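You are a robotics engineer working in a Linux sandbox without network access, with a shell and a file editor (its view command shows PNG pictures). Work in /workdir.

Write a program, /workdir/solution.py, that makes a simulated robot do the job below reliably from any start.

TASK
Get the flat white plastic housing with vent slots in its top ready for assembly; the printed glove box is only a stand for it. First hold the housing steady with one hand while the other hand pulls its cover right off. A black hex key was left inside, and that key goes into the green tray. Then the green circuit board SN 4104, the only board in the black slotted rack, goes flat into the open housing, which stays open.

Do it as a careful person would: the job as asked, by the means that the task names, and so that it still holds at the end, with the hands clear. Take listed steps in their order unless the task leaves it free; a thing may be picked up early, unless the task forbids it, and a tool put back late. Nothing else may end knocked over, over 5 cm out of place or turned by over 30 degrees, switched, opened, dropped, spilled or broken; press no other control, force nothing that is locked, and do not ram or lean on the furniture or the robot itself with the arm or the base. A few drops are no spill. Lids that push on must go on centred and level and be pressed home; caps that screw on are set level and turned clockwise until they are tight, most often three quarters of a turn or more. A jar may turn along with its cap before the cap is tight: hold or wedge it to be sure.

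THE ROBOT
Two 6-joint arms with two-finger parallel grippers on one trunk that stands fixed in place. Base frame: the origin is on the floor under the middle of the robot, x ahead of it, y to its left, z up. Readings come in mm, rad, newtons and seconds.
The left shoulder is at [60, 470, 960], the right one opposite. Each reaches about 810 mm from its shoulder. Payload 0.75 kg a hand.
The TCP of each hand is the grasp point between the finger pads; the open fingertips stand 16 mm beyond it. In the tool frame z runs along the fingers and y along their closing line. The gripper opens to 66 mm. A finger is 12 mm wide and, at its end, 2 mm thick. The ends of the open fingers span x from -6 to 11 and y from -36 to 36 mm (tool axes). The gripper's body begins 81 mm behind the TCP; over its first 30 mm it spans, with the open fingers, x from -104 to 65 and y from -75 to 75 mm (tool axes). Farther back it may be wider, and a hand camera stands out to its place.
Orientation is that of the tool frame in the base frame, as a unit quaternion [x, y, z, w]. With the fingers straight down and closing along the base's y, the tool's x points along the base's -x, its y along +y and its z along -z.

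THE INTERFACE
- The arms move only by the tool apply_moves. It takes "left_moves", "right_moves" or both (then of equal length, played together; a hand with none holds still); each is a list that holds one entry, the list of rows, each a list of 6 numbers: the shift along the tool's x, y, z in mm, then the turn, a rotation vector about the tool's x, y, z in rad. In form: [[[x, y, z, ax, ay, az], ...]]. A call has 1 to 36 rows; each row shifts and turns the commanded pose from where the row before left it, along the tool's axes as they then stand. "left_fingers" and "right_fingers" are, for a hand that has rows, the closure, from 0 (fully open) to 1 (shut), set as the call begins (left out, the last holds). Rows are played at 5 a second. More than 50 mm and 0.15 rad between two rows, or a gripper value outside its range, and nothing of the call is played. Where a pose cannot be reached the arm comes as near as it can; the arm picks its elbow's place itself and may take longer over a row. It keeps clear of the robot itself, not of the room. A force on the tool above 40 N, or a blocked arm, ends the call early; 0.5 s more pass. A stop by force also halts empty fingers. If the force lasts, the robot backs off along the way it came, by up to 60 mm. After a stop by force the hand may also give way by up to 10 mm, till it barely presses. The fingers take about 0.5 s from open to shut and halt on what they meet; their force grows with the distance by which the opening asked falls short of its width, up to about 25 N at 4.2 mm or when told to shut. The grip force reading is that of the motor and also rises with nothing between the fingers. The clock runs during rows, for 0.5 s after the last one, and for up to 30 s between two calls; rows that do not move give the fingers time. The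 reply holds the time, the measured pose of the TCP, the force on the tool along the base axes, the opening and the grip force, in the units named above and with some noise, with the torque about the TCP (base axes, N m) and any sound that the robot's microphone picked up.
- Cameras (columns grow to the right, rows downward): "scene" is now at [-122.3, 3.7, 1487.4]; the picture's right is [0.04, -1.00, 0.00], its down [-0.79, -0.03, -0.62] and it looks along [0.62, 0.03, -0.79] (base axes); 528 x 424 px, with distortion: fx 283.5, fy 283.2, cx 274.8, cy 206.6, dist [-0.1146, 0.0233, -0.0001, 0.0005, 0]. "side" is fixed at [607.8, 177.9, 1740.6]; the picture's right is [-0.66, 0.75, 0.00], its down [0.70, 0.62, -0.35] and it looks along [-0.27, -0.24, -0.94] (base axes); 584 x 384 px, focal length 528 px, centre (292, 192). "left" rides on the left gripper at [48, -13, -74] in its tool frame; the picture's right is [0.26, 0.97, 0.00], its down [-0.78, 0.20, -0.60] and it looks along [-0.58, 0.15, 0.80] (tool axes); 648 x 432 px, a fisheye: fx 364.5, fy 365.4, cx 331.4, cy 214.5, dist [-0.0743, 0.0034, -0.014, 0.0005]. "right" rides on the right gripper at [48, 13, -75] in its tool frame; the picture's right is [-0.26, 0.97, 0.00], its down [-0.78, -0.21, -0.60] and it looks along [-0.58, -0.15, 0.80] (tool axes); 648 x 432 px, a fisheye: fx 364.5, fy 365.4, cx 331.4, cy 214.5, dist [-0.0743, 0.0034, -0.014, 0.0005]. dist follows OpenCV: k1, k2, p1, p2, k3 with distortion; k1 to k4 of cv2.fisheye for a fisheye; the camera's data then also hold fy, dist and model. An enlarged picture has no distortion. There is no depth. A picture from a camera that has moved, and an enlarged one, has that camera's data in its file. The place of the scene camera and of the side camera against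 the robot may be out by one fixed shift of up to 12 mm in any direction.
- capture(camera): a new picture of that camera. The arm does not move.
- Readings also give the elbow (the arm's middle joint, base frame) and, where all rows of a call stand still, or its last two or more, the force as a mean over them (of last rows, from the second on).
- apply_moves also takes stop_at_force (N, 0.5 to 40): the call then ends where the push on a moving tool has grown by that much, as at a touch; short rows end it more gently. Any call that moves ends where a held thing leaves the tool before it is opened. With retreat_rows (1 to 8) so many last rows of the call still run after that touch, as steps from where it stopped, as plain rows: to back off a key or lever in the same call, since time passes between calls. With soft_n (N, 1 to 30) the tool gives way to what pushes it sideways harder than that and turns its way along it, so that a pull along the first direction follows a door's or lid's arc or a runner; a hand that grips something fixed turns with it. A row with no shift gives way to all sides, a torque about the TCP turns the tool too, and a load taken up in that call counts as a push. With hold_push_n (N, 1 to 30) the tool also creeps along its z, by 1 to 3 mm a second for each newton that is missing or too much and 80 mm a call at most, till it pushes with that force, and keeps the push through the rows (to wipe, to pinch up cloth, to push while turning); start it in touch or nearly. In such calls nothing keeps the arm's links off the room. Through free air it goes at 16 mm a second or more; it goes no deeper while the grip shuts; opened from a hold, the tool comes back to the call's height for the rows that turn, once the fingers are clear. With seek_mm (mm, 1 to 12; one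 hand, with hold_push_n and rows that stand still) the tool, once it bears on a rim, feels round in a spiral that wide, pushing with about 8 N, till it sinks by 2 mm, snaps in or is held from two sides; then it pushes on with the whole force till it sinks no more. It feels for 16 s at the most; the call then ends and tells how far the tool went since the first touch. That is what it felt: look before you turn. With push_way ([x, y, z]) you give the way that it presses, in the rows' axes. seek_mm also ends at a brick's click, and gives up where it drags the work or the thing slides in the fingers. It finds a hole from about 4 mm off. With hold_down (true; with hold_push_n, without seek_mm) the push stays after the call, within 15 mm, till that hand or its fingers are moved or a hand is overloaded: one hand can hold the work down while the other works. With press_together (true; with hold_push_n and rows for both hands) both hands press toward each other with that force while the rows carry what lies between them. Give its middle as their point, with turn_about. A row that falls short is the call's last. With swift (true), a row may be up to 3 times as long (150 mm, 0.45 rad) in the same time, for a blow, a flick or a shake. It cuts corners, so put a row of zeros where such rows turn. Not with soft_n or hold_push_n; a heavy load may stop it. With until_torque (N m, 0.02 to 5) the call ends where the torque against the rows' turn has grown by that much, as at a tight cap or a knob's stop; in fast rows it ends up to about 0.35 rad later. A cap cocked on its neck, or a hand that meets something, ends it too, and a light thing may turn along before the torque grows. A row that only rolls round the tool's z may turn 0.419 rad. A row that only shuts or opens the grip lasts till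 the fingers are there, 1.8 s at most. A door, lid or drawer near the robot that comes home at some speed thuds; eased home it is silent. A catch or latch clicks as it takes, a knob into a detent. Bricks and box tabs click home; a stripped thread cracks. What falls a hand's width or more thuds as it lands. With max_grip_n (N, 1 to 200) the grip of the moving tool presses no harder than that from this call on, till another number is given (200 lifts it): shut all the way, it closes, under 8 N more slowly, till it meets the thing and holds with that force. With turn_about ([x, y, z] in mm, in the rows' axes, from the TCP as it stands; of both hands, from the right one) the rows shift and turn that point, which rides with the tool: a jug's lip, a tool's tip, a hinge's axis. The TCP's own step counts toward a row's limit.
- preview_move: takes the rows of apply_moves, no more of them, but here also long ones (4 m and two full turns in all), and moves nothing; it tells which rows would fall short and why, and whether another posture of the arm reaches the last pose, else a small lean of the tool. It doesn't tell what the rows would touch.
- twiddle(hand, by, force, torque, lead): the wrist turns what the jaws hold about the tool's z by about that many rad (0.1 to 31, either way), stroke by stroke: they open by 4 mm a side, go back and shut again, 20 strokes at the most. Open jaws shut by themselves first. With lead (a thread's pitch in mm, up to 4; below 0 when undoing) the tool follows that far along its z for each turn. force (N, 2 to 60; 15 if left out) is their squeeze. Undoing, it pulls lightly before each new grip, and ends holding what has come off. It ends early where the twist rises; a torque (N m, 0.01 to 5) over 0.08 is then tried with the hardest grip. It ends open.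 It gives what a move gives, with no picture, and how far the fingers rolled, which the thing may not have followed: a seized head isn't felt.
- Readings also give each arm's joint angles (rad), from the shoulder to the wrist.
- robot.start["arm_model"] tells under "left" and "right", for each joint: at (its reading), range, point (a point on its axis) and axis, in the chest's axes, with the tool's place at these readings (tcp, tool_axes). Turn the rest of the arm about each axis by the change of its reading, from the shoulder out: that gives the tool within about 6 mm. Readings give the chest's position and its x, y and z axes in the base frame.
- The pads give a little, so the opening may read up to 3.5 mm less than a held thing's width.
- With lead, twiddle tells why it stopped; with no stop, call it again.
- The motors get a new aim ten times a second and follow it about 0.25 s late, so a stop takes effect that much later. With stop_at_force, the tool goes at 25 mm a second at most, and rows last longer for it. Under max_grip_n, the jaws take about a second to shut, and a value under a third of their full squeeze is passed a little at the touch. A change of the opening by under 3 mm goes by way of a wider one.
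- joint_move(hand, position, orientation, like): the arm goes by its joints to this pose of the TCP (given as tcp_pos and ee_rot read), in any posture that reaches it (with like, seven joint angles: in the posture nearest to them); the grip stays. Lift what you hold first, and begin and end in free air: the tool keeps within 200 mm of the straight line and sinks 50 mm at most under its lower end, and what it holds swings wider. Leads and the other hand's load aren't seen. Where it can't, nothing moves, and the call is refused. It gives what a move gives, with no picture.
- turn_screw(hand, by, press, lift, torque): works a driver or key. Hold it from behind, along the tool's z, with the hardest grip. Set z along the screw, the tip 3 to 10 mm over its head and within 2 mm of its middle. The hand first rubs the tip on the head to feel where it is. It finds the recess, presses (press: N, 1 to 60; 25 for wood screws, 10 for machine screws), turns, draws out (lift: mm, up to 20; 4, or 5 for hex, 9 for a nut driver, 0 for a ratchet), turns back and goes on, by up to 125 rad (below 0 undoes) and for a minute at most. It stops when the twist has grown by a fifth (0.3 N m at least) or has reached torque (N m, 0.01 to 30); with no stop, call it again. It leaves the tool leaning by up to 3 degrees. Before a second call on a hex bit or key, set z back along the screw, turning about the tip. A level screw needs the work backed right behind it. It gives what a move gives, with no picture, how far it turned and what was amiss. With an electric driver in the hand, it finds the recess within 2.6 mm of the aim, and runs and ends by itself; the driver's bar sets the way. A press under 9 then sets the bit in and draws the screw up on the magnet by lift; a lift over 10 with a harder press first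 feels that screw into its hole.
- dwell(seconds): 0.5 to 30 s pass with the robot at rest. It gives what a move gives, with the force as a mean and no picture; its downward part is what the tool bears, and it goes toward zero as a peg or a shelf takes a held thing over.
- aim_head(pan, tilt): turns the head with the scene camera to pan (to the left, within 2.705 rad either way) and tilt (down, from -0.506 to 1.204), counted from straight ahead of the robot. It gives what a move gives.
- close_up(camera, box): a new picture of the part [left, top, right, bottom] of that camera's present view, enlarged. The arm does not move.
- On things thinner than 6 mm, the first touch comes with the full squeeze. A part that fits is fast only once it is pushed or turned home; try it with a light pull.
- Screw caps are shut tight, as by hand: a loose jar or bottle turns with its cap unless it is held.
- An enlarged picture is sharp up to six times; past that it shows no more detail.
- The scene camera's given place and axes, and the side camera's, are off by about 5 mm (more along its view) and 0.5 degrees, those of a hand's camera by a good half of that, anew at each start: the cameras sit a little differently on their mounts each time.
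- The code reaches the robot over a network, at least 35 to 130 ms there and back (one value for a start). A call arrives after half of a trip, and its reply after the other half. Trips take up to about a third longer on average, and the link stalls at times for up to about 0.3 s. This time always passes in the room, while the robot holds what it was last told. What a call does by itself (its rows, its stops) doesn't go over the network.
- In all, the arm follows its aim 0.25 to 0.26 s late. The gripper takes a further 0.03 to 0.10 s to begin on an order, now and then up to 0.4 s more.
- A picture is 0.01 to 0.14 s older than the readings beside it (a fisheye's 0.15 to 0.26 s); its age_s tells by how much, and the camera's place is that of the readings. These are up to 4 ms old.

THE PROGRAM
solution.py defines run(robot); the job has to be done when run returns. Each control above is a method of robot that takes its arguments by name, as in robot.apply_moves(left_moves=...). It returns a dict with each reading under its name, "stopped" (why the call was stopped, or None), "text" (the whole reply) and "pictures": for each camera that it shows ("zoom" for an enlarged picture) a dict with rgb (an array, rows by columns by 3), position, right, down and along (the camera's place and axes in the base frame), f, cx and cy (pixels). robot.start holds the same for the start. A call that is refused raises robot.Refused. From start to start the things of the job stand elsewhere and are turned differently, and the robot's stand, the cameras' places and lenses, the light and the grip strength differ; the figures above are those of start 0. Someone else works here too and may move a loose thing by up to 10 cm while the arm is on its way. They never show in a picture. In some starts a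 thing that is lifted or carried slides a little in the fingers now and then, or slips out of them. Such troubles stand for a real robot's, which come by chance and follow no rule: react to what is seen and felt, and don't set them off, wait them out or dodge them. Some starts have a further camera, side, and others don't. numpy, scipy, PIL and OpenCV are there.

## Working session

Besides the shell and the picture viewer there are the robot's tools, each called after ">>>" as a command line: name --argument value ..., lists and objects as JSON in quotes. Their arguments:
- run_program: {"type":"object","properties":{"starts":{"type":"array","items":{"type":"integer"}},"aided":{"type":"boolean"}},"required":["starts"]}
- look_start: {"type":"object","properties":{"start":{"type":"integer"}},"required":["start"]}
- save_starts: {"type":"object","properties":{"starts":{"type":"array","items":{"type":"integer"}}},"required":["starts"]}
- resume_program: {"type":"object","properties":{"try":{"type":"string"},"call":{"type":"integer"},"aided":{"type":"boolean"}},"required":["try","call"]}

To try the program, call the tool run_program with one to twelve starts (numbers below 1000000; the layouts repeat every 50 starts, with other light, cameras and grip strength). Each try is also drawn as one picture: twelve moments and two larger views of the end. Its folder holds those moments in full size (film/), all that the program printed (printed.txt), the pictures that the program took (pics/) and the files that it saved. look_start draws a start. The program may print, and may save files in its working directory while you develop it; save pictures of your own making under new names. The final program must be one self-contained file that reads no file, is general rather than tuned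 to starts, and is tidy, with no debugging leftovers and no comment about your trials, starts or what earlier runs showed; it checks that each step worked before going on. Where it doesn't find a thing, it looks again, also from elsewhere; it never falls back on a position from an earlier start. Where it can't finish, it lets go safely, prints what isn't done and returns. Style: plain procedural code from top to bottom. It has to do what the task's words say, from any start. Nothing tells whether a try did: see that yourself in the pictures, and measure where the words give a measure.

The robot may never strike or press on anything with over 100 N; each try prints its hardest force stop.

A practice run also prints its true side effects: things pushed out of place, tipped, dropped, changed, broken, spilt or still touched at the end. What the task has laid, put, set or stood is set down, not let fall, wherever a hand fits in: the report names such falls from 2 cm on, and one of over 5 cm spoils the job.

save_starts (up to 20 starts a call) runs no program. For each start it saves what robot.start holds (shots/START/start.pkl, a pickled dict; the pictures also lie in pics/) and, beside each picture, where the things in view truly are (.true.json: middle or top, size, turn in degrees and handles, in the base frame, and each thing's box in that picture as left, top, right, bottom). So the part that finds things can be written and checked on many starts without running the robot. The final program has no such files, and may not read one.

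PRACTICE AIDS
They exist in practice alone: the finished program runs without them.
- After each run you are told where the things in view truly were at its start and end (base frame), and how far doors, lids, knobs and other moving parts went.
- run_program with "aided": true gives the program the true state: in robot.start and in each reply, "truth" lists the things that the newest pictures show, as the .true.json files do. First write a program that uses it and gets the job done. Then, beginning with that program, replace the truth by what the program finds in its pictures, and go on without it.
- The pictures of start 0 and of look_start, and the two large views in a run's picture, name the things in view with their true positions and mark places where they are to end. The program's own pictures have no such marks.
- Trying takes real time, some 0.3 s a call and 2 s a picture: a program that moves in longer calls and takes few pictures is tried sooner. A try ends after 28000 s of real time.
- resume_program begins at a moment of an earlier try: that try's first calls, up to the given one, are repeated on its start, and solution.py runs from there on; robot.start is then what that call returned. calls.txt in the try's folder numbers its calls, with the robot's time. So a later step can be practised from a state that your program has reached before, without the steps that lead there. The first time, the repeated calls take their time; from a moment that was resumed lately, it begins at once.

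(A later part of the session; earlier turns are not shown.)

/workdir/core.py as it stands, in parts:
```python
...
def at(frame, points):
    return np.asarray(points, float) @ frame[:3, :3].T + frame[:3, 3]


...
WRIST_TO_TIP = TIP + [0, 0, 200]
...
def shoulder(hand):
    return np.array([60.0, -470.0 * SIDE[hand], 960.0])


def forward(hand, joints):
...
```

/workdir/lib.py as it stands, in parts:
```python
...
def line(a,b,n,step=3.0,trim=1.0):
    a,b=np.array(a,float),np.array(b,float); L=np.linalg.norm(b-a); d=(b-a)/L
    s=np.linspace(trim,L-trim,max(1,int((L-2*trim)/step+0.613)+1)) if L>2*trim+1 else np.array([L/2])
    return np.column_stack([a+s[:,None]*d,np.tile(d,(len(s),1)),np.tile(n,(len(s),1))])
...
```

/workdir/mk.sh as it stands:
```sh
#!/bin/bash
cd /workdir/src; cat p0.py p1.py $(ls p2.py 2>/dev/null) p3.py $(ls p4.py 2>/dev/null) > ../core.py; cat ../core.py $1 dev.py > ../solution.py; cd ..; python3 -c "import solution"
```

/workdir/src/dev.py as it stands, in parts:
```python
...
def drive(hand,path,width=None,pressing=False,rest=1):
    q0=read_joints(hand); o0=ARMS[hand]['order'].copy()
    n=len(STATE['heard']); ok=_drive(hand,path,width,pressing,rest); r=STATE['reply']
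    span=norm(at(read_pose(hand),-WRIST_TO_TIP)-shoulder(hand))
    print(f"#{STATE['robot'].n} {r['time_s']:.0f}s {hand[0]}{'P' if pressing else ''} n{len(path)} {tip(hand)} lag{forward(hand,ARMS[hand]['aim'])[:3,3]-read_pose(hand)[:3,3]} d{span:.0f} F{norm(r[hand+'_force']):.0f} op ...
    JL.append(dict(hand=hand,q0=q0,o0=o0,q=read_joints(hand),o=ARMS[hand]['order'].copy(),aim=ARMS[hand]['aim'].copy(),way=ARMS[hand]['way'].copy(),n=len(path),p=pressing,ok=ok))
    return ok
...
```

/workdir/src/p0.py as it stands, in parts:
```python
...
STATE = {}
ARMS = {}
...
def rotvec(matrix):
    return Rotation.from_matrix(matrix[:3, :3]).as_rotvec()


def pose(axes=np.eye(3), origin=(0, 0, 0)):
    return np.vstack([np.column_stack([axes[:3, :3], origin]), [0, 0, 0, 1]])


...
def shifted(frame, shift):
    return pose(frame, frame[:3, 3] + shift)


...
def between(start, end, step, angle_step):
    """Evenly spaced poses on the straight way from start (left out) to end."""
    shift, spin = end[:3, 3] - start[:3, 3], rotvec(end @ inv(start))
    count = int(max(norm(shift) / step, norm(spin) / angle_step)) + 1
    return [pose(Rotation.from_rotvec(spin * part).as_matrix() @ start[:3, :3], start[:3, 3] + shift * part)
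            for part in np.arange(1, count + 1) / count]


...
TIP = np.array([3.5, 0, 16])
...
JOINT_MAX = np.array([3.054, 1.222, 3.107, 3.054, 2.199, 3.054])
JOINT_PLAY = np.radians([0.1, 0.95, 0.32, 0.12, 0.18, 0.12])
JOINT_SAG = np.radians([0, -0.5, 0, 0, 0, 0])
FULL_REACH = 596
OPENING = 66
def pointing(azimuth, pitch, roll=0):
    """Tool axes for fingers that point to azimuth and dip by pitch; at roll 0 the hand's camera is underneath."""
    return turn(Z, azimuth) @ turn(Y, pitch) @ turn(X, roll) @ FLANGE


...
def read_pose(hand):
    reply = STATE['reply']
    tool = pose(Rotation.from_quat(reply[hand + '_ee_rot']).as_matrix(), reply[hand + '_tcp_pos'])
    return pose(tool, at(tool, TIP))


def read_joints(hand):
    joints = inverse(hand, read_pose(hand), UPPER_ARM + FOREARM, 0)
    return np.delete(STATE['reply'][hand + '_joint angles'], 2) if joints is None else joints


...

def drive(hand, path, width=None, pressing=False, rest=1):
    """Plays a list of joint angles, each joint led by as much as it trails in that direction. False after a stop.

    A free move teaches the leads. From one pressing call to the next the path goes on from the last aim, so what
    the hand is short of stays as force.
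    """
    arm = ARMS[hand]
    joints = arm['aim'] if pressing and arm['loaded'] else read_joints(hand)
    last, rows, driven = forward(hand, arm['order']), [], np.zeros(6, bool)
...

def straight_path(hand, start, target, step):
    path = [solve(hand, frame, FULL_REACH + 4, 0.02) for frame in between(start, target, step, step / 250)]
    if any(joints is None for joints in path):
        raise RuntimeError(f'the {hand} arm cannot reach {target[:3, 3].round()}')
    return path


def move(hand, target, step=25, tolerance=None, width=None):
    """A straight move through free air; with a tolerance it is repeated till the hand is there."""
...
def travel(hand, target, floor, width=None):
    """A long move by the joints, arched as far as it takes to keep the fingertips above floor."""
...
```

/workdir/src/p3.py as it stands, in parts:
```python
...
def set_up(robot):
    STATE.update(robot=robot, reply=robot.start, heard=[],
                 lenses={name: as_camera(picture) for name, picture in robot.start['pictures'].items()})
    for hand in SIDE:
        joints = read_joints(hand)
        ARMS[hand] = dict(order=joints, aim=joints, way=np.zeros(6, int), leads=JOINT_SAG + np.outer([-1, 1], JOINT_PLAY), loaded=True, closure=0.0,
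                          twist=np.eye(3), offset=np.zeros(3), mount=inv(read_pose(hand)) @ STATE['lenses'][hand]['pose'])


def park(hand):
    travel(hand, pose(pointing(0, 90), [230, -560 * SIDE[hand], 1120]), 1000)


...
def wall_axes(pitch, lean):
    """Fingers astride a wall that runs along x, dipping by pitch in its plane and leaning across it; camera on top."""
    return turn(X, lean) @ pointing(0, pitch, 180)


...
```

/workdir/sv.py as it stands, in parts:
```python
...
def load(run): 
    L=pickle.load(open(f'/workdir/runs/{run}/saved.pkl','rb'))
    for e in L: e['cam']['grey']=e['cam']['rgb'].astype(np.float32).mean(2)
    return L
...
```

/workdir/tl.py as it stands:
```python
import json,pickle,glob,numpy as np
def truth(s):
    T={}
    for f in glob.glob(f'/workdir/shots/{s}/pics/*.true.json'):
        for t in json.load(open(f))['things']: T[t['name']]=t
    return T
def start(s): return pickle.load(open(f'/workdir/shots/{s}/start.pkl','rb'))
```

```bash
cd /workdir && cat > jl.py <<'E'
import sys,pickle,glob
from core import *
np.set_printoptions(precision=2,suppress=True,linewidth=220)
J=pickle.load(open(sorted(glob.glob('runs/*/jl.pkl'))[-1],'rb'))
a,b=int(sys.argv[1]),int(sys.argv[2])
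D=np.degrees
for i,e in list(enumerate(J))[a:b]:
    h=e['hand']; err=forward(h,e['q'])[:3,3]-forward(h,e['aim'])[:3,3]
    print(i,h[0],e['n'],'|'.join(f"{D(e['aim'][j]-e['q0'][j]):6.2f}{D(e['q'][j]-e['q0'][j]):6.2f}{D(e['o'][j]-e['q'][j]):6.2f}" for j in (0,1,2,4)),err.round(1))
E
python3 jl.py 2 40; python3 - <<'E'
import pickle,glob,sys
sys.path.insert(0,'/workdir')
from core import *
J=pickle.load(open(sorted(glob.glob('/workdir/runs/*/jl.pkl'))[-1],'rb'))
print(' '.join(f"{norm(forward(e['hand'],e['q'])[:3,3]-forward(e['hand'],e['aim'])[:3,3]):.1f}"+('|' if e['n']>1 else '') for e in J))
E
```

```text
2 r 23  85.03 85.03  0.10| 55.39 55.19  0.66|-27.23-27.12 -0.42|-43.07-43.08 -0.16 [ 2.3 -1.7  2.9]
3 r 4   1.41  1.52 -0.01|  4.92  4.65  0.92| -4.45 -4.21 -0.67|  0.34  0.67 -0.23 [-1.7 -1.3  0.9]
4 r 1  -0.11  1.54 -0.03|  0.27  0.43  0.75| -0.24 -0.52 -0.39| -0.34 -0.08 -0.42 [-12.1  10.9  -0.2]
5 r 2  -1.65 -1.33 -0.35| -0.17 -0.04 -0.85|  0.28  0.03  0.32| -0.26 -0.12 -0.55 [-1.   2.1  0.7]
6 r 4  -2.18 -2.29 -0.24| -4.66 -3.88 -1.63|  4.42  4.51  0.24| -0.66 -0.87 -0.35 [ 0.6 -0.3 -7.9]
7 r 1   0.11  0.17 -0.07| -0.78 -0.83 -1.58| -0.09  0.08 -0.55|  0.21 -0.03  0.00 [-0.6  0.7 -0.4]
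8 r 1  -0.06 -0.03 -0.27|  0.05  0.25  0.56| -0.17 -0.69 -0.03|  0.24  0.51 -0.28 [0.2 1.4 0.9]
9 r 1   0.11  0.20 -0.16| -0.22 -0.02 -1.78|  0.36  0.38  0.22| -0.05 -0.18 -0.22 [-0.2  0.8 -1.7]
10 r 1  -0.09  0.02 -0.38| -0.20 -0.32 -1.66|  0.00  0.15  0.07|  0.13 -0.06 -0.09 [-0.6  0.7  0.5]
11 r 1  -0.11 -0.16 -0.34|  0.12 -0.05  0.73| -0.16  0.07 -0.26|  0.19  0.16 -0.06 [-0.1 -1.1  0.3]
12 r 3   3.56  3.23  0.18| -0.49 -0.35 -1.79|  0.55  0.12  0.65|  1.53  1.61 -0.14 [ 2.5 -0.4  0.9]
13 r 1   0.33  0.41  0.09| -0.14 -0.16 -1.77|  0.43  0.59  0.48| -0.08 -0.12 -0.18 [-0.6 -0.1 -0.6]
14 r 1  -0.08 -0.31 -0.11|  0.00 -0.08 -1.69| -0.16 -0.65  0.23|  0.04  0.16 -0.26 [1.8 0.3 3.2]
15 r 3  -2.69 -2.57 -0.23|  0.90  0.94  0.69| -0.13 -0.06  0.15| -1.62 -1.70 -0.10 [ 0.   0.2 -0.2]
16 r 1  -0.12 -0.14 -0.22| -0.04 -0.03 -1.78| -0.07  0.00  0.07|  0.07 -0.02 -0.17 [-0.2  0.1 -0.6]
17 r 1   0.00  0.02 -0.23|  0.00  0.07 -1.84| -0.08 -0.52  0.51|  0.10  0.56 -0.63 [-0.   0.3  1.5]
18 r 1  -0.45 -0.50 -0.17| -0.87 -0.76 -1.89|  1.58  1.42  0.64| -0.97 -0.66 -0.41 [-0.  -0.6 -0.5]
19 r 1   0.05  0.21 -0.07| -0.11 -0.18 -1.82|  0.16  0.36  0.44| -0.31 -0.28 -0.45 [-1.  -0.1 -0.2]
20 r 1  -0.17 -0.22 -0.11|  0.07 -0.02  0.78| -0.20  0.33 -0.01| -0.03 -0.39 -0.09 [-0.7 -0.9 -2.4]
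21 r 3   0.91  0.74  0.11| -3.55 -3.83 -1.53|  2.67  2.94  0.17|  1.14  0.37  0.14 [1.  0.8 1.2]
22 r 1   0.18  0.32 -0.03|  0.28  0.28  0.78| -0.27  0.04 -0.32|  0.77  0.85  0.06 [-0.6 -1.1 -1.3]
23 r 1  -0.14 -0.10 -0.15|  0.00  0.12  0.66| -0.31 -0.08 -0.55| -0.08 -0.13 -0.04 [-0.1 -0.7 -2.1]
24 r 2  -0.57 -0.52 -0.20|  3.64  3.86  0.55| -4.53 -4.75 -0.33|  0.29  0.23  0.11 [ 0.6  1.1 -0.4]
25 r 1  -0.05 -0.16 -0.09| -0.22 -0.05 -1.71|  0.23  0.15  0.25|  0.05  0.04  0.13 [ 0.   0.1 -1.7]
26 r 1   0.11 -0.02  0.10| -0.17 -0.06 -1.82|  0.08 -0.04  0.36|  0.00  0.38 -0.25 [-0.3 -1.2 -1.3]
27 r 1  -0.28 -0.22 -0.15|  0.98  0.79  0.74| -0.98 -0.99 -0.32| -0.55 -0.10 -0.48 [-1.4 -0.9  1.2]
28 r 1  -0.06 -0.10 -0.11|  0.19  0.09  0.84|  0.00  0.02 -0.33| -0.44 -0.70 -0.23 [1.  0.3 1.2]
29 r 1   0.04  0.10  0.04|  0.10  0.31  0.62|  0.00 -0.18 -0.15|  0.25  0.49 -0.11 [-0.2  0.2 -1. ]
30 r 4   0.15  0.09  0.10| -5.90 -5.84 -1.88|  4.74  4.37  0.72|  0.86  0.95 -0.19 [1.1 0.6 1.6]
31 r 1   0.06  0.11  0.05| -0.06 -0.25 -1.69|  0.36  0.64  0.44| -0.08 -0.10 -0.21 [-0.8 -0.7  0.1]
32 r 1  -0.05 -0.13 -0.03|  0.19 -0.02  0.84| -0.28 -0.00 -0.60|  0.00 -0.28  0.07 [-0.  -0.4  0.3]
33 r 3  -0.10 -0.03 -0.10|  4.65  4.46  1.02| -2.92 -2.73 -0.78| -1.37 -1.36 -0.22 [-1.2 -0.1  0.4]
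34 r 1  -0.07 -0.07 -0.10|  0.18  0.44  0.77| -0.19 -0.51 -0.46|  0.00  0.12 -0.34 [ 0.7  0.7 -0.4]
35 r 1   0.00 -0.01 -0.08| -0.25 -0.26 -1.68|  0.32  0.50  0.27| -0.13 -0.11 -0.24 [ 0.  -1.  -0.8]
36 r 1   0.07  0.02  0.10|  0.83  0.67  0.92| -1.96 -1.60 -0.82|  0.87  0.28  0.40 [-0.1  0.6 -0.5]
37 r 1   0.05  0.10  0.05|  0.15  0.28  0.80| -0.36 -0.66 -0.52|  0.59  0.71  0.28 [0.1 1.  0.6]
38 r 1  -0.05  0.03 -0.17| -0.12 -0.09 -1.72|  0.30  0.28  0.29| -0.12  0.01 -0.38 [-0.4 -0.  -0.1]
39 r 7  -3.30 -3.27 -0.20| 14.19 14.48  0.51|-21.60-22.03 -0.10| -9.99 -9.84 -0.53 [ 1.1  0.4 -0.2]
3.5| 3.6| 4.1| 2.3| 16.3 2.4| 7.9| 0.9 1.7 1.9 1.1 1.1 2.7| 0.9 3.6 0.3| 0.7 1.6 0.8 1.0 2.6 1.7| 1.8 2.2 1.4| 1.7 1.8 2.1 1.6 1.1 2.1| 1.1 0.5 1.3| 1.1 1.3 0.8 1.2 0.4 1.2| 3.9| 2.9 2.3 1.7| 0.6 0.6 0.5 2.3 6.8 3.6| 1.5 2.7 6.2| 2.1 7.5 1.3 1.5 5.6 3.0| 0.5 6.3 2.4| 2.1 1.2 1.3 1.3 0.4 4.0| 4.4 4.6 4.3| 2.9 8.2 2.7 2.4 0.7 7.1| 1.2| 0.9 0.4 0.9| 0.7 1.4 0.9 0.6 0.7 1.5| 1.3 1.7 1.1| 1.6 1.9 1.4 2.3 1.4 1.2| 1.4 1.2 1.3| 1.1 1.1 2.2 1.2 1.2 0.8| 1.7 1.2 1.5| 0.6 0.7 2.4 0.9 1.0 5.1| 2.1| 4.2| 15.1 2.6| 3.4| 0.9 0.5 1.5 1.6 1.2 0.5| 2.3 1.9 2.2 1.0 1.3 2.6 1.6 0.7 1.5| 1.3 2.4 2.4| 2.0 1.3 2.0 0.8 0.4 1.1| 0.6 0.4 2.5| 0.9 0.3 1.7 0.8 1.6
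```

```bash
cd /workdir && cat > src/exp2.py <<'E'


def run(robot):
    set_up(robot)
    np.set_printoptions(precision=2,suppress=True,linewidth=220)
    park('right'); park('left')
    hand='right'
    travel(hand,pose(wall_axes(60,0),[440,-75,960]),950)
    def show(): 
        r=STATE['reply']; print('RAW',np.degrees(read_joints(hand)),np.degrees(np.delete(r[hand+'_joint angles'],2)),r[hand+'_tcp_pos'],r[hand+'_ee_rot'],r[hand+'_elbow'])
    for i in range(8):
        show(); drive(hand,[],rest=1)
    print(STATE['reply']['text'])
E
./mk.sh exp2.py
```

```text
(no output)
```

>>> run_program --starts '[3]' --aided true

```text
start 3: the program ran to its end; ended at 25 s after 11 calls; force stops 0; side effects: none; picture: runs/017_start3/film.png
truly, at the start (base frame, mm): board housing middle [440.0, 8.0, 880.0], turned -90.0 degrees; green pass tray top [439.0, 261.0, 804.0], turned -46.0 degrees; circuit board middle [458.0, -262.0, 868.0], turned -90.0 degrees; near housing well top [440.0, 8.0, 870.0], turned -90.0 degrees; housing cover middle [440.0, 8.0, 897.0], turned -90.0 degrees; box of nitrile gloves middle [440.0, 8.0, 833.0], turned -90.0 degrees; board rack middle [440.0, -262.0, 830.0], turned -90.0 degrees; pass tray middle [439.0, 261.0, 812.0], turned -46.0 degrees; parts tray middle [632.0, 38.0, 811.0], turned -90.0 degrees; firmware button middle [635.0, -295.0, 833.0], slid to -0.0 (shut 0.0, open 4.0); radio module middle [632.0, 133.0, 819.0], turned -2.0 degrees
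truly, at the end (base frame, mm): board housing middle [440.0, 8.0, 880.0], turned -90.0 degrees; green pass tray top [439.0, 261.0, 804.0], turned -46.0 degrees; circuit board middle [458.0, -262.0, 868.0], turned -90.0 degrees; near housing well top [440.0, 8.0, 870.0], turned -90.0 degrees; housing cover middle [440.0, 8.0, 897.0], turned -90.0 degrees; box of nitrile gloves middle [440.0, 8.0, 833.0], turned -90.0 degrees; board rack middle [440.0, -262.0, 830.0], turned -90.0 degrees; parts tray middle [632.0, 38.0, 811.0], turned -90.0 degrees; firmware button middle [635.0, -295.0, 833.0], slid to -0.0 (shut 0.0, open 4.0); radio module middle [632.0, 133.0, 819.0], turned -2.0 degrees; pass tray middle [439.0, 261.0, 812.0], turned -46.0 degrees
truly, parts that move: firmware button slides from 0 (shut) to 4 (open) mm: -0 at the start, -0 to -0 on the way, -0 at the end
```

```bash
cd /workdir && grep -v "^#" runs/017_start3/log.txt | cut -c1-260
```

```text
RAW [  55.87   25.6    75.71  -28.64   63.72 -113.82] [  55.92   25.73   75.57  -28.59   63.71 -113.79] [430.7, -76.3, 974.1] [0.964, -0.007, 0.266, 0.003] [164.9, -317.7, 1204.0]
RAW [  55.86   25.57   75.74  -28.59   63.61 -113.82] [  55.92   25.73   75.57  -28.59   63.6  -113.79] [430.7, -76.1, 974.2] [0.964, -0.007, 0.266, 0.002] [164.9, -317.7, 1204.0]
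RAW [  55.9    25.6    75.72  -28.72   63.62 -113.61] [  55.92   25.78   75.52  -28.59   63.6  -113.79] [430.8, -75.9, 974.3] [0.964, -0.008, 0.267, 0.002] [164.9, -317.7, 1204.0]
RAW [  55.92   25.69   75.55  -28.71   63.7  -113.63] [  55.92   25.78   75.52  -28.59   63.6  -113.79] [430.9, -75.4, 974.4] [0.964, -0.008, 0.267, 0.002] [164.9, -317.7, 1204.0]
RAW [  55.87   25.66   75.53  -28.51   63.62 -113.86] [  55.92   25.78   75.52  -28.59   63.6  -113.79] [430.9, -75.2, 974.5] [0.964, -0.007, 0.266, 0.001] [164.9, -317.7, 1204.0]
RAW [  55.87   25.69   75.48  -28.51   63.64 -113.87] [  55.92   25.78   75.4   -28.71   63.6  -113.79] [431.0, -75.1, 974.5] [0.964, -0.007, 0.266, 0.001] [163.8, -317.6, 1203.1]
RAW [  55.88   25.72   75.41  -28.5    63.68 -113.88] [  55.92   25.78   75.4   -28.71   63.6  -113.79] [431.0, -74.9, 974.6] [0.964, -0.007, 0.266, 0.001] [163.8, -317.6, 1203.1]
RAW [  55.9    25.7    75.45  -28.51   63.68 -113.85] [  55.92   25.78   75.4   -28.71   63.6  -113.79] [430.8, -74.9, 974.6] [0.964, -0.007, 0.266, 0.001] [163.8, -317.6, 1203.1]
time_s: 24.8
left_tcp_pos: [228.4, 562.7, 1133.1]
left_ee_rot: [-0.002, 1.0, -0.009, 0.004]
left_force: [5.5, 2.9, 2.3]
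left_mean force: [5.8, 2.54, 2.38]
left_wrist_torque: [0.15, -0.08, 0.08]
left_opening: 66.1
left_finger_force: 0.1
left_joint angles: [-0.522, -0.515, 0.0, 1.806, 0.019, 1.852, -0.515]
left_elbow: [-21.7, 420.2, 1248.5]
right_tcp_pos: [430.8, -74.8, 974.6]
right_ee_rot: [0.964, -0.007, 0.266, 0.001]
right_force: [-5.3, -9.6, 0.2]
right_mean force: [-6.08, -9.38, 0.25]
right_wrist_torque: [-0.2, 0.24, -0.23]
right_opening: 66.0
right_finger_force: 0.1
right_joint angles: [0.976, 0.45, 0.0, 1.316, -0.501, 1.11, -1.986]
right_elbow: [163.8, -317.6, 1203.1]
right joints allow a turn about the tool's z of: [5.061, -1.047]
chest position: [0.0, 0.0, 960.0]
chest axes: [[1.0, 0.0, 0.0], [0.0, 1.0, 0.0], [0.0, 0.0, 1.0]]
head pan, tilt: [-0.052, 0.965]
real time 14.687029123306274
```

```bash
cd /workdir && sed -i "s/JL.append(dict(hand=hand,/JL.append(dict(hand=hand,raw=np.delete(r[hand+'_joint angles'],2),/" src/dev.py && cat > src/exp2.py <<'E'


def run(robot):
    set_up(robot)
    rng=np.random.default_rng(1)
    park('right'); park('left')
    for hand,T in (('right',pose(wall_axes(60,0),[440,-75,960])),):
        ARMS[hand]['leads']=JOINT_SAG + np.outer([-1, 1], JOINT_PLAY)
        travel(hand,T,950)
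        for i in range(12):
            G=shifted(T,rng.uniform(-1,1,3)*(25 if i%3==0 else 4))
            for k in range(3): move(hand,G,10)
E
./mk.sh exp2.py
```

```text
(no output)
```

>>> run_program --starts '[3]' --aided true

```text
start 3: the program ran to its end; ended at 58 s after 39 calls; force stops 0; side effects: none; picture: runs/018_start3/film.png
truly, at the start (base frame, mm): board housing middle [440.0, 8.0, 880.0], turned -90.0 degrees; green pass tray top [439.0, 261.0, 804.0], turned -46.0 degrees; circuit board middle [458.0, -262.0, 868.0], turned -90.0 degrees; near housing well top [440.0, 8.0, 870.0], turned -90.0 degrees; housing cover middle [440.0, 8.0, 897.0], turned -90.0 degrees; box of nitrile gloves middle [440.0, 8.0, 833.0], turned -90.0 degrees; board rack middle [440.0, -262.0, 830.0], turned -90.0 degrees; pass tray middle [439.0, 261.0, 812.0], turned -46.0 degrees; parts tray middle [632.0, 38.0, 811.0], turned -90.0 degrees; firmware button middle [635.0, -295.0, 833.0], slid to -0.0 (shut 0.0, open 4.0); radio module middle [632.0, 133.0, 819.0], turned -2.0 degrees
truly, at the end (base frame, mm): board housing middle [440.0, 8.0, 880.0], turned -90.0 degrees; green pass tray top [439.0, 261.0, 804.0], turned -46.0 degrees; circuit board middle [458.0, -262.0, 868.0], turned -90.0 degrees; near housing well top [440.0, 8.0, 870.0], turned -90.0 degrees; housing cover middle [440.0, 8.0, 897.0], turned -90.0 degrees; box of nitrile gloves middle [440.0, 8.0, 833.0], turned -90.0 degrees; board rack middle [440.0, -262.0, 830.0], turned -90.0 degrees; parts tray middle [632.0, 38.0, 811.0], turned -90.0 degrees; radio module middle [632.0, 133.0, 819.0], turned -2.0 degrees; firmware button middle [635.0,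 -295.0, 833.0], slid to -0.0 (shut 0.0, open 4.0); pass tray middle [439.0, 261.0, 812.0], turned -46.0 degrees
truly, parts that move: firmware button slides from 0 (shut) to 4 (open) mm: -0 at the start, -0 to -0 on the way, -0 at the end
```

```bash
cd /workdir && cat > jl.py <<'E'
import sys,pickle,glob
from core import *
np.set_printoptions(precision=2,suppress=True,linewidth=220)
J=pickle.load(open(sorted(glob.glob('runs/*/jl.pkl'))[-1],'rb'))
a,b=int(sys.argv[1]),int(sys.argv[2])
D=np.degrees
for i,e in list(enumerate(J))[a:b]:
    h=e['hand']; err=forward(h,e['q'])[:3,3]-forward(h,e['aim'])[:3,3]; p=J[i-1]
    print(i,h[0],e['n'],'|'.join(f"{D(e['o'][j]-p['o'][j]):6.2f}{D(e['raw'][j]-p['raw'][j]):6.2f}{D(e['o'][j]-e['raw'][j]):6.2f}{D(e['q'][j]-e['raw'][j]):6.2f}" for j in (0,1,2,4)),(forward(h,e['q'])[:3,3]-forward(h,e['raw'])[:3,3]).round(1))
E
python3 jl.py 3 32
```

```text
3 r 3   1.30  1.26 -0.03  0.01|  4.92  4.81  0.56 -0.10| -4.49 -4.70 -0.02  0.10|  0.68  0.63 -0.16  0.04 [-0.4 -0.4  0.3]
4 r 1  -0.10  0.00 -0.13  0.01|  0.00  0.00  0.56 -0.07|  0.78  0.40  0.36  0.03| -0.36 -0.23 -0.30  0.10 [-0.6 -0.2  0.3]
5 r 1  -0.04  0.00 -0.17 -0.01|  0.00  0.06  0.50 -0.15|  0.00  0.00  0.36  0.11| -0.22 -0.17 -0.34  0.04 [-0.6 -0.4  0.6]
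6 r 3  -1.88 -1.78 -0.27  0.03| -6.63 -4.58 -1.55 -0.12|  4.18  4.58 -0.04  0.15| -0.51 -0.69 -0.17 -0.05 [-0.4 -0.2  0.3]
7 r 1  -0.14 -0.11 -0.30  0.05|  0.00  0.00 -1.55 -0.08| -0.45  0.00 -0.49  0.01|  0.18  0.00  0.01  0.09 [-0.5  0.1  0.6]
8 r 1  -0.05 -0.11 -0.24  0.06|  0.00 -0.11 -1.43 -0.04| -0.38 -0.29 -0.59  0.14|  0.13  0.00  0.14 -0.02 [-0.7 -0.  -0.5]
9 r 1   0.46  0.34 -0.12 -0.06|  2.08  0.00  0.65 -0.12| -0.39 -0.11 -0.86  0.25|  0.47  0.06  0.55 -0.10 [-0.1 -0.9 -0.4]
10 r 1   0.00  0.00 -0.12 -0.04|  0.12  0.11  0.65 -0.21| -0.39 -0.74 -0.51  0.12|  0.49  0.92  0.12 -0.12 [-0.2 -0.1  1.1]
11 r 1  -0.26  0.00 -0.38 -0.06|  0.09  0.00  0.74 -0.15|  0.93  0.46 -0.04  0.10| -0.77 -0.80  0.16  0.06 [-0.1 -0.9  0.6]
12 r 3   3.76  3.27  0.11 -0.06| -2.95 -0.40 -1.81 -0.09|  0.83  0.11  0.68  0.12|  1.87  2.01  0.02  0.01 [-0.2 -0.6 -0.1]
13 r 1   0.23  0.29  0.06  0.03| -0.29 -0.17 -1.93 -0.18|  0.70  0.80  0.58  0.15| -0.15  0.00 -0.12 -0.07 [-0.5 -0.1  0.8]
14 r 1  -0.49 -0.17 -0.26  0.01| -0.03 -0.11 -1.85 -0.10| -1.19 -0.63  0.01  0.08| -0.15  0.00 -0.28  0.06 [-0.3 -0.4  0.4]
15 r 3  -2.87 -2.92 -0.21  0.08|  3.44  1.20  0.39 -0.07| -0.05 -0.17  0.13 -0.02| -1.78 -1.32 -0.74  0.08 [-0.7  0.4  0.7]
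16 r 1   0.00 -0.06 -0.15  0.05| -2.65  0.00 -2.26 -0.17|  0.49  0.00  0.62  0.04| -0.49 -0.69 -0.55  0.03 [-0.5  0.1  1.3]
17 r 1   0.29  0.17 -0.03 -0.02| -0.34 -0.52 -2.08 -0.16|  0.16  0.11  0.67  0.18|  0.84  0.23  0.07 -0.09 [-0.1 -0.5  0.5]
18 r 1  -0.76 -0.57 -0.22  0.04| -0.62 -0.69 -2.01 -0.12|  1.05  1.09  0.63  0.07| -1.10 -0.74 -0.29 -0.03 [-0.6  0.2  0.6]
19 r 1   0.28  0.17 -0.12 -0.03|  0.00 -0.23 -1.78 -0.17|  0.07  0.29  0.42  0.27|  0.74  0.11  0.33 -0.07 [-0.3 -1.  -0. ]
20 r 1  -0.25 -0.17 -0.19 -0.04|  2.38  0.00  0.59 -0.15| -0.41  0.00  0.01  0.22|  0.25  0.29  0.29 -0.03 [-0.4 -0.9 -0.1]
21 r 3   1.03  0.80  0.04 -0.00| -5.99 -3.67 -1.73 -0.16|  3.19  2.69  0.50  0.14|  0.70  0.92  0.07  0.08 [-0.4 -0.9  0.5]
22 r 1   0.12  0.17 -0.02  0.03|  2.63  0.11  0.79 -0.12|  0.21  0.52  0.20  0.04| -0.58 -0.29 -0.23  0.07 [-0.5 -0.1  0.7]
23 r 1  -0.18  0.00 -0.20  0.05|  0.17  0.46  0.50 -0.11| -0.57 -0.29 -0.09  0.07| -0.03  0.00 -0.26  0.06 [-0.3 -0.3  0.6]
24 r 2  -0.63 -0.57 -0.26 -0.01|  3.46  3.44  0.53 -0.15| -4.25 -4.13 -0.21  0.20|  0.52  0.17  0.08 -0.03 [-0.4 -0.7  0.1]
25 r 1   0.00  0.00 -0.26  0.01|  0.06  0.06  0.53 -0.10| -0.25 -0.29 -0.17  0.11|  0.12  0.34 -0.14 -0.09 [-0.2 -0.   0.4]
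26 r 1   0.00 -0.11 -0.14 -0.02| -2.24  0.00 -1.72 -0.09|  0.56  0.00  0.40  0.05| -0.42 -0.11 -0.45  0.08 [-0.1 -0.6  0.5]
27 r 1  -0.40 -0.29 -0.26 -0.02|  3.30  1.03  0.55 -0.04| -1.53 -1.09 -0.04 -0.02| -0.39 -0.23 -0.61  0.09 [ 0.2 -0.4  0.5]
28 r 1   0.00  0.00 -0.26 -0.03| -2.26  0.00 -1.71 -0.02|  0.63  0.11  0.47 -0.07| -0.17 -0.57 -0.21  0.18 [-0.1 -0.5  0.4]
29 r 1   0.00  0.00 -0.26 -0.07| -0.06  0.00 -1.77 -0.12|  0.19  0.46  0.20 -0.02|  0.65  0.57 -0.14  0.13 [ 0.4 -0.9  1.2]
30 r 4   0.40  0.06  0.08  0.06| -5.65 -5.39 -2.03 -0.16|  4.24  3.50  0.95  0.23|  0.88  0.92 -0.17 -0.01 [-0.9 -0.4  0. ]
31 r 1   0.07  0.11  0.04  0.02| -0.23 -0.34 -1.92 -0.03|  0.49  0.63  0.81 -0.06|  0.10  0.11 -0.18  0.17 [-0.4 -0.2  0.4]
```

```bash
cd /workdir && cat > src/exp2.py <<'E'


def run(robot):
    set_up(robot)
    np.set_printoptions(precision=2,suppress=True,linewidth=220)
    park('right'); park('left')
    hand='right'; arm=ARMS[hand]
    travel(hand,pose(wall_axes(60,0),[440,-75,960]),950)
    def send(d):
        last=forward(hand,arm['order']); arm['order']=arm['order']+np.radians(d)
        step = pose(origin=TIP) @ inv(last) @ forward(hand,arm['order']) @ pose(origin=-TIP)
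        STATE['reply']=robot.apply_moves(right_moves=[[[*map(float, step[:3, 3]), *map(float, rotvec(step))],[0.0]*6]])
        return np.degrees(arm['order']-np.delete(STATE['reply'][hand+'_joint angles'],2))
    I=np.eye(6)
    for j,st,n in ((2,0.15,12),(4,0.15,10),(1,0.25,14)):
        for s in (1,-1):
            R=np.array([send(I[j]*st*s) for i in range(n)])
            print('joint',j,s)
            for k in (1,2,4): print('  ',k,R[:,k])
    R=np.array([send(I[1]*2.0*(-1)**i) for i in range(10)]); print('flip')
    for k in (1,2,4): print('  ',k,R[:,k])
E
./mk.sh exp2.py
```

```text
(no output)
```

>>> run_program --starts '[3]'

```text
start 3: the program ran to its end; ended at 100 s after 85 calls; force stops 0; side effects: none; picture: runs/019_start3/film.png
truly, at the start (base frame, mm): board housing middle [440.0, 8.0, 880.0], turned -90.0 degrees; green pass tray top [439.0, 261.0, 804.0], turned -46.0 degrees; circuit board middle [458.0, -262.0, 868.0], turned -90.0 degrees; near housing well top [440.0, 8.0, 870.0], turned -90.0 degrees; housing cover middle [440.0, 8.0, 897.0], turned -90.0 degrees; box of nitrile gloves middle [440.0, 8.0, 833.0], turned -90.0 degrees; board rack middle [440.0, -262.0, 830.0], turned -90.0 degrees; pass tray middle [439.0, 261.0, 812.0], turned -46.0 degrees; parts tray middle [632.0, 38.0, 811.0], turned -90.0 degrees; firmware button middle [635.0, -295.0, 833.0], slid to -0.0 (shut 0.0, open 4.0); radio module middle [632.0, 133.0, 819.0], turned -2.0 degrees
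truly, at the end (base frame, mm): board housing middle [440.0, 8.0, 880.0], turned -90.0 degrees; green pass tray top [439.0, 261.0, 804.0], turned -46.0 degrees; circuit board middle [458.0, -262.0, 868.0], turned -90.0 degrees; near housing well top [440.0, 8.0, 870.0], turned -90.0 degrees; housing cover middle [440.0, 8.0, 897.0], turned -90.0 degrees; box of nitrile gloves middle [440.0, 8.0, 833.0], turned -90.0 degrees; board rack middle [440.0, -262.0, 830.0], turned -90.0 degrees; parts tray middle [632.0, 38.0, 811.0], turned -90.0 degrees; radio module middle [632.0, 133.0, 819.0], turned -2.0 degrees; firmware button middle [635.0, -295.0, 833.0], slid to -0.0 (shut 0.0, open 4.0); pass tray middle [439.0, 261.0, 812.0], turned -46.0 degrees
truly, parts that move: firmware button slides from 0 (shut) to 4 (open) mm: -0 at the start, -0 to -0 on the way, -0 at the end
```

```bash
cd /workdir && grep -v "^#" runs/019_start3/log.txt | cut -c1-260
```

```text
joint 2 1
   1 [0.34 0.28 0.28 0.28 0.28 0.28 0.28 0.28 0.28 0.28 0.28 0.17]
   2 [0.21 0.36 0.34 0.26 0.24 0.27 0.14 0.29 0.32 0.36 0.33 0.37]
   4 [-0.44 -0.44 -0.21 -0.16 -0.04 -0.04 -0.04 -0.04 -0.04 -0.04 -0.04 -0.04]
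joint 2 -1
   1 [ 0.17  0.17  0.17  0.05  0.05  0.05  0.05  0.05  0.05 -0.06 -0.06 -0.06]
   2 [0.22 0.18 0.32 0.46 0.31 0.16 0.01 0.14 0.51 0.36 0.21 0.06]
   4 [-0.04 -0.33 -0.44 -0.61 -0.33 -0.21 -0.21 -0.44 -0.73 -0.73 -0.61 -0.16]
joint 4 1
   1 [-0.06 -0.06 -0.06 -0.06 -0.06 -0.06 -0.06 -0.06 -0.06 -0.06]
   2 [0.06 0.06 0.06 0.06 0.06 0.06 0.17 0.17 0.17 0.06]
   4 [-0.01  0.14  0.12  0.16  0.31 -0.06  0.09  0.24  0.33  0.26]
joint 4 -1
   1 [-0.06 -0.06 -0.06 -0.12 -0.12 -0.12 -0.12 -0.12 -0.12 -0.12]
   2 [0.17 0.17 0.17 0.17 0.29 0.29 0.29 0.29 0.29 0.17]
   4 [ 0.05 -0.1  -0.25 -0.4  -0.55 -0.42 -0.57 -0.66 -0.29 -0.33]
joint 1 1
   1 [0.13 0.38 0.63 0.48 0.73 0.69 0.6  0.27 0.52 0.66 0.91 0.59 0.72 0.57]
   2 [ 0.17  0.06  0.06  0.06  0.06  0.06  0.06  0.29  0.35  0.29 -0.34 -0.11 -0.11 -0.05]
   4 [-0.16 -0.04 -0.04 -0.04 -0.04 -0.04 -0.16 -0.44 -0.44 -0.21  0.25 -0.04 -0.04 -0.16]
joint 1 -1
   1 [ 0.09 -0.16 -0.41 -0.66 -0.91 -1.16 -1.41 -1.66 -1.79 -2.04 -2.01 -2.26 -1.88 -2.01]
   2 [0.29 0.29 0.35 0.35 0.35 0.46 0.46 0.46 0.46 0.58 0.46 0.46 0.46 0.35]
   4 [-0.44 -0.44 -0.21 -0.21 -0.21 -0.56 -0.56 -0.44 -0.44 -0.56 -0.33 -0.44 -0.21 -0.16]
flip
   1 [-0.01 -1.84  0.16 -1.84  0.16 -1.84  0.27 -1.73  0.27 -1.73]
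   2 [ 0.17  0.06 -0.23 -0.23 -0.34 -0.34 -0.23 -0.05 -0.05  0.29]
   4 [-0.04  0.07  0.25  0.25  0.36  0.19  0.19 -0.21 -0.21 -0.33]
real time 60.066908836364746
```

```bash
cd /workdir && python3 - <<'E'
import pickle,glob,sys
from core import *
np.set_printoptions(precision=2,suppress=True,linewidth=220)
J=pickle.load(open('runs/016_start3/jl.pkl','rb'))
D=np.degrees
for name,(a,b) in dict(park=(0,2),A=(3,39),B=(40,76),C=(77,113),L=(115,151)).items():
    S=J[a:b]; h=S[0]['hand']; T=forward(h,S[0]['q']); w=at(T,-WRIST_TO_TIP)-shoulder(h)
    print(name,'wrist r',norm(w[:2]).round(),'tip r',norm((T[:3,3]-shoulder(h))[:2]).round(),D(S[0]['q']))
    for j in range(6):
        o=[]
        for s in (-1,1):
            v=[D(e['o'][j]-e['q'][j]) for e in S if s*D(e['q'][j]-e['q0'][j])>0.3]
            o.append(f'{np.mean(v):6.2f}±{np.std(v):.2f}({len(v)})' if v else '-')
        print('   ',j,*o)
E
```

```text
park wrist r 191.0 tip r 189.0 [-29.14 -29.64 102.81   1.2  106.41 -28.69]
    0   1.64±0.01(2) -
    1  -0.88±0.17(2) -
    2 -  -0.15±0.22(2)
    3 -  -1.18±0.10(2)
    4 -   0.29±0.19(2)
    5   1.26±0.11(2) -
A wrist r 496.0 tip r 563.0 [  57.27   30.06   71.67  -27.96   64.11 -113.37]
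    0  -0.22±0.07(6)   0.05±0.08(6)
    1  -1.71±0.13(7)   0.78±0.14(9)
    2  -0.32±0.40(11)   0.36±0.21(10)
    3  -0.06±0.15(6)   0.08±0.14(8)
    4  -0.23±0.12(6)  -0.14±0.24(10)
    5  -0.13±0.19(11)   0.03±0.26(9)
B wrist r 529.0 tip r 646.0 [  54.38   37.55   58.56  -17.37   52.44 -113.45]
    0  -0.13±0.07(4)   0.01±0.13(4)
    1  -2.31±0.19(8)   0.61±0.24(6)
    2  -0.14±0.64(10)   0.53±0.61(15)
    3  -0.03±0.12(8)  -0.12±0.13(9)
    4  -0.41±0.36(14)  -0.19±0.35(10)
    5  -0.05±0.22(14)  -0.03±0.23(9)
C wrist r 413.0 tip r 409.0 [28.35 12.49 92.73  0.22 74.93 28.64]
    0  -0.03±0.11(5)   0.13±0.07(6)
    1  -1.30±0.06(6)   0.85±0.13(5)
    2  -0.53±0.19(9)   0.12±0.14(10)
    3  -0.36±0.06(2)  -0.44±0.07(3)
    4  -0.18±0.20(9)   0.09±0.13(6)
    5  -0.01±0.21(10)   0.19±0.20(9)
L wrist r 461.0 tip r 570.0 [28.87 27.68 88.94 67.08 53.24 79.78]
    0  -0.08±0.14(6)   0.20±0.13(7)
    1  -1.80±0.08(5)   0.66±0.10(6)
    2  -0.48±0.16(8)   0.29±0.17(8)
    3  -0.43±0.23(10)  -0.22±0.16(10)
    4  -0.44±0.21(9)  -0.10±0.25(8)
    5  -0.00±0.27(14)   0.18±0.27(12)
```

```bash
cd /workdir && python3 - <<'E'
from tl import *
for s in list(range(0,50,4))+[57,64,107]:
    r=start(s); print(s,r['left_ee_rot'],r['right_ee_rot'],r['left_tcp_pos'],r['right_tcp_pos'])
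E
```

```text
0 [0.0, 1.0, 0.004, -0.003] [-0.001, 1.0, -0.003, -0.003] [332.6, 121.8, 1001.0] [295.0, -195.1, 1098.3]
4 [0.001, 1.0, 0.005, -0.003] [-0.001, 1.0, -0.003, -0.004] [285.8, 49.7, 1051.7] [353.8, -223.1, 1034.1]
8 [0.001, 1.0, 0.005, -0.004] [0.0, 1.0, -0.005, -0.003] [318.8, 154.4, 1043.3] [279.1, -77.0, 1079.3]
12 [0.0, 1.0, 0.004, -0.003] [-0.001, 1.0, -0.005, -0.003] [307.4, 176.9, 1110.7] [281.5, -69.5, 1054.8]
16 [0.001, 1.0, 0.004, -0.003] [-0.001, 1.0, -0.003, -0.003] [329.7, 129.9, 1033.6] [315.9, -160.4, 1107.5]
20 [0.001, 1.0, 0.004, -0.003] [-0.001, 1.0, -0.005, -0.003] [360.0, 259.5, 1037.9] [345.6, -78.2, 999.9]
24 [0.001, 1.0, 0.004, -0.003] [0.0, 1.0, -0.005, -0.004] [309.6, 172.2, 1095.0] [329.9, -128.0, 1000.7]
28 [0.001, 1.0, 0.004, -0.004] [-0.001, 1.0, -0.005, -0.005] [327.3, 260.8, 1120.6] [350.2, -51.2, 1020.8]
32 [0.001, 1.0, 0.003, -0.003] [-0.001, 1.0, -0.005, -0.003] [340.4, 243.6, 1055.1] [280.9, -72.4, 1075.0]
36 [0.0, 1.0, 0.006, -0.004] [-0.001, 1.0, -0.005, -0.003] [338.3, 104.1, 999.7] [269.5, -107.4, 1070.8]
40 [0.001, 1.0, 0.005, -0.003] [0.0, 1.0, -0.004, -0.004] [283.9, 58.1, 1051.0] [394.5, -264.3, 1060.0]
44 [0.001, 1.0, 0.004, -0.004] [0.0, 1.0, -0.004, -0.003] [369.4, 196.5, 1010.5] [334.7, -114.4, 1033.4]
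48 [0.001, 1.0, 0.004, -0.004] [-0.001, 1.0, -0.005, -0.003] [332.0, 254.8, 1114.1] [279.9, -75.4, 1062.0]
57 [0.001, 1.0, 0.004, -0.003] [-0.001, 1.0, -0.004, -0.003] [297.9, 192.1, 1136.9] [272.6, -98.4, 1065.3]
64 [0.002, 1.0, 0.005, -0.004] [-0.001, 1.0, -0.004, -0.003] [340.1, 98.1, 1000.3] [295.5, -195.4, 1098.5]
107 [0.0, 1.0, 0.004, -0.004] [-0.001, 1.0, -0.005, -0.004] [312.6, 167.2, 1071.5] [345.0, -78.9, 1009.8]
```

```bash
cd /workdir && python3 - <<'E'
s=open('src/p0.py').read()
old=s[s.index('def drive('):s.index('def straight_path')]
new='''def leads(hand, joints):
    """How far each joint trails its order while its angle falls (first row) and while it grows (second row)."""
    load = (norm((at(forward(hand, joints), -WRIST_TO_TIP / 2) - shoulder(hand))[:2]) / 500) ** 2
    trailing = np.outer([-1, 1], JOINT_PLAY)
    trailing[:, 1] += ARMS[hand]['stiction'] + load * SHOULDER_LOAD
    return trailing


def drive(hand, path, width=None, pressing=False, rest=1):
    """Plays a list of joint angles, each joint led by its friction. Returns False after a stop.

    A free move teaches the shoulder's friction. From one pressing call to the next the path goes on from the last
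    aim, so what the hand is short of stays as force.
    """
    arm = ARMS[hand]
    joints = arm['aim'] if pressing and arm['loaded'] else read_joints(hand)
    last, rows, driven = forward(hand, arm['order']), [], False
    if path and arm['loaded'] and not pressing:
        arm['order'] = joints + np.clip(arm['order'] - joints, *leads(hand, joints))
    for following in path:
        way = (following > joints).astype(int)
        going = np.abs(following - joints) > np.radians(np.where(way == arm['way'], 0.02, 0.07))
        arm['way'] = np.where(going, way, arm['way'])
        arm['order'] = np.where(going, following + leads(hand, following)[way, range(6)], arm['order'])
        joints, driven = np.where(going, following, joints), driven or going[1]
        for frame in between(last, forward(hand, arm['order']), 45, 0.14):
            step = pose(origin=TIP) @ inv(last) @ frame @ pose(origin=-TIP)
            rows.append([*map(float, step[:3, 3]), *map(float, rotvec(step))])
            last = frame
    if path:
        arm.update(aim=joints, loaded=pressing)
    if width is not None:
        arm['closure'] = float(1 - width / OPENING)
    rows += [[0.0] * 6] * rest
    for first in range(0, len(rows), 36):
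        STATE['reply'] = STATE['robot'].apply_moves(
            **{hand + '_moves': [rows[first:first + 36]], hand + '_fingers': arm['closure']})
        STATE['heard'] += [line for line in STATE['reply']['text'].splitlines() if line.startswith('heard')]
        if STATE['reply']['stopped']:
            arm.update(order=read_joints(hand), aim=read_joints(hand), loaded=True)
            return False
    if driven and not pressing:
        aimed, read = forward(hand, joints)[:3, 3], read_pose(hand)[:3, 3]
        too_high = (read - aimed)[2] / max(norm((aimed - shoulder(hand))[:2]), 300)
        arm['stiction'][arm['way'][1]] += np.clip(0.5 * too_high, -0.005, 0.005)
        arm['stiction'] = np.clip(arm['stiction'], -0.015, 0.015)
    return True


'''
s=s.replace(old,new)
s=s.replace('''JOINT_PLAY = np.radians([0.1, 0.95, 0.32, 0.12, 0.18, 0.12])
JOINT_SAG = np.radians([0, -0.5, 0, 0, 0, 0])''','''JOINT_PLAY = np.radians([0.1, 0.7, 0.32, 0.1, 0.15, 0.1])
SHOULDER_LOAD = np.radians([-1.0, 0])
JOINT_SAG = np.radians([0, -0.6, 0, 0, 0, 0])''')
open('src/p0.py','w').write(s)
s=open('src/p3.py').read()
s=s.replace("order=joints, aim=joints, way=np.zeros(6, int), leads=JOINT_SAG + np.outer([-1, 1], JOINT_PLAY), loaded=True","order=joints + JOINT_SAG, aim=joints, way=np.zeros(6, int), stiction=np.zeros(2), loaded=False")
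open('src/p3.py','w').write(s)
E
cat > src/exp2.py <<'E'


def run(robot):
    set_up(robot)
    rng=np.random.default_rng(1)
    park('right'); park('left')
    for hand,T in (('right',pose(pointing(0,90),[250,-500,1050])),('right',pose(wall_axes(60,0),[440,-75,960])),('right',pose(wall_axes(55,25),[500,20,960])),('right',pose(pointing(0,90),[400,-270,940])),('left',pose(pointing(-90,33,180),[440,80,960]))):
        if hand=='left': park('right')
        travel(hand,T,950)
        for i in range(10):
            G=shifted(T,rng.uniform(-1,1,3)*(25 if i%2==0 else 4))
            for k in range(2): move(hand,G,10)
E
./mk.sh exp2.py
cat > jl2.py <<'E'
import pickle,glob,sys
from core import *
np.set_printoptions(precision=2,suppress=True,linewidth=220)
D=np.degrees
for f in sys.argv[1:]:
  J=pickle.load(open(f+'/jl.pkl','rb')); print(f)
  for name,(a,b) in dict(P=(2,23),A=(23,44),B=(44,65),C=(65,86),L=(87,108)).items():
    S=J[a:b]; h=S[0]['hand']; T=forward(h,S[0]['q']); w=at(T,-WRIST_TO_TIP/2)-shoulder(h)
    o=[]
    for j in range(6):
        for s in (-1,1):
            v=[D(e['o'][j]-e['q'][j]) for e in S if s*D(e['q'][j]-e['q0'][j])>0.3]
            o.append(f'{np.mean(v):5.2f}' if v else '  -  ')
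        o.append('|')
    print(name,f'load {(norm(w[:2])/500)**2:.2f}',*o)
    print('     z',*[f"{(forward(e['hand'],e['q'])-forward(e['hand'],e['aim']))[2,3]:.1f}" for e in S],' xy rms',np.sqrt(np.mean([norm((forward(e['hand'],e['q'])-forward(e['hand'],e['aim']))[:2,3])**2 for e in S])).round(1))
E
```

```text
(no output)
```

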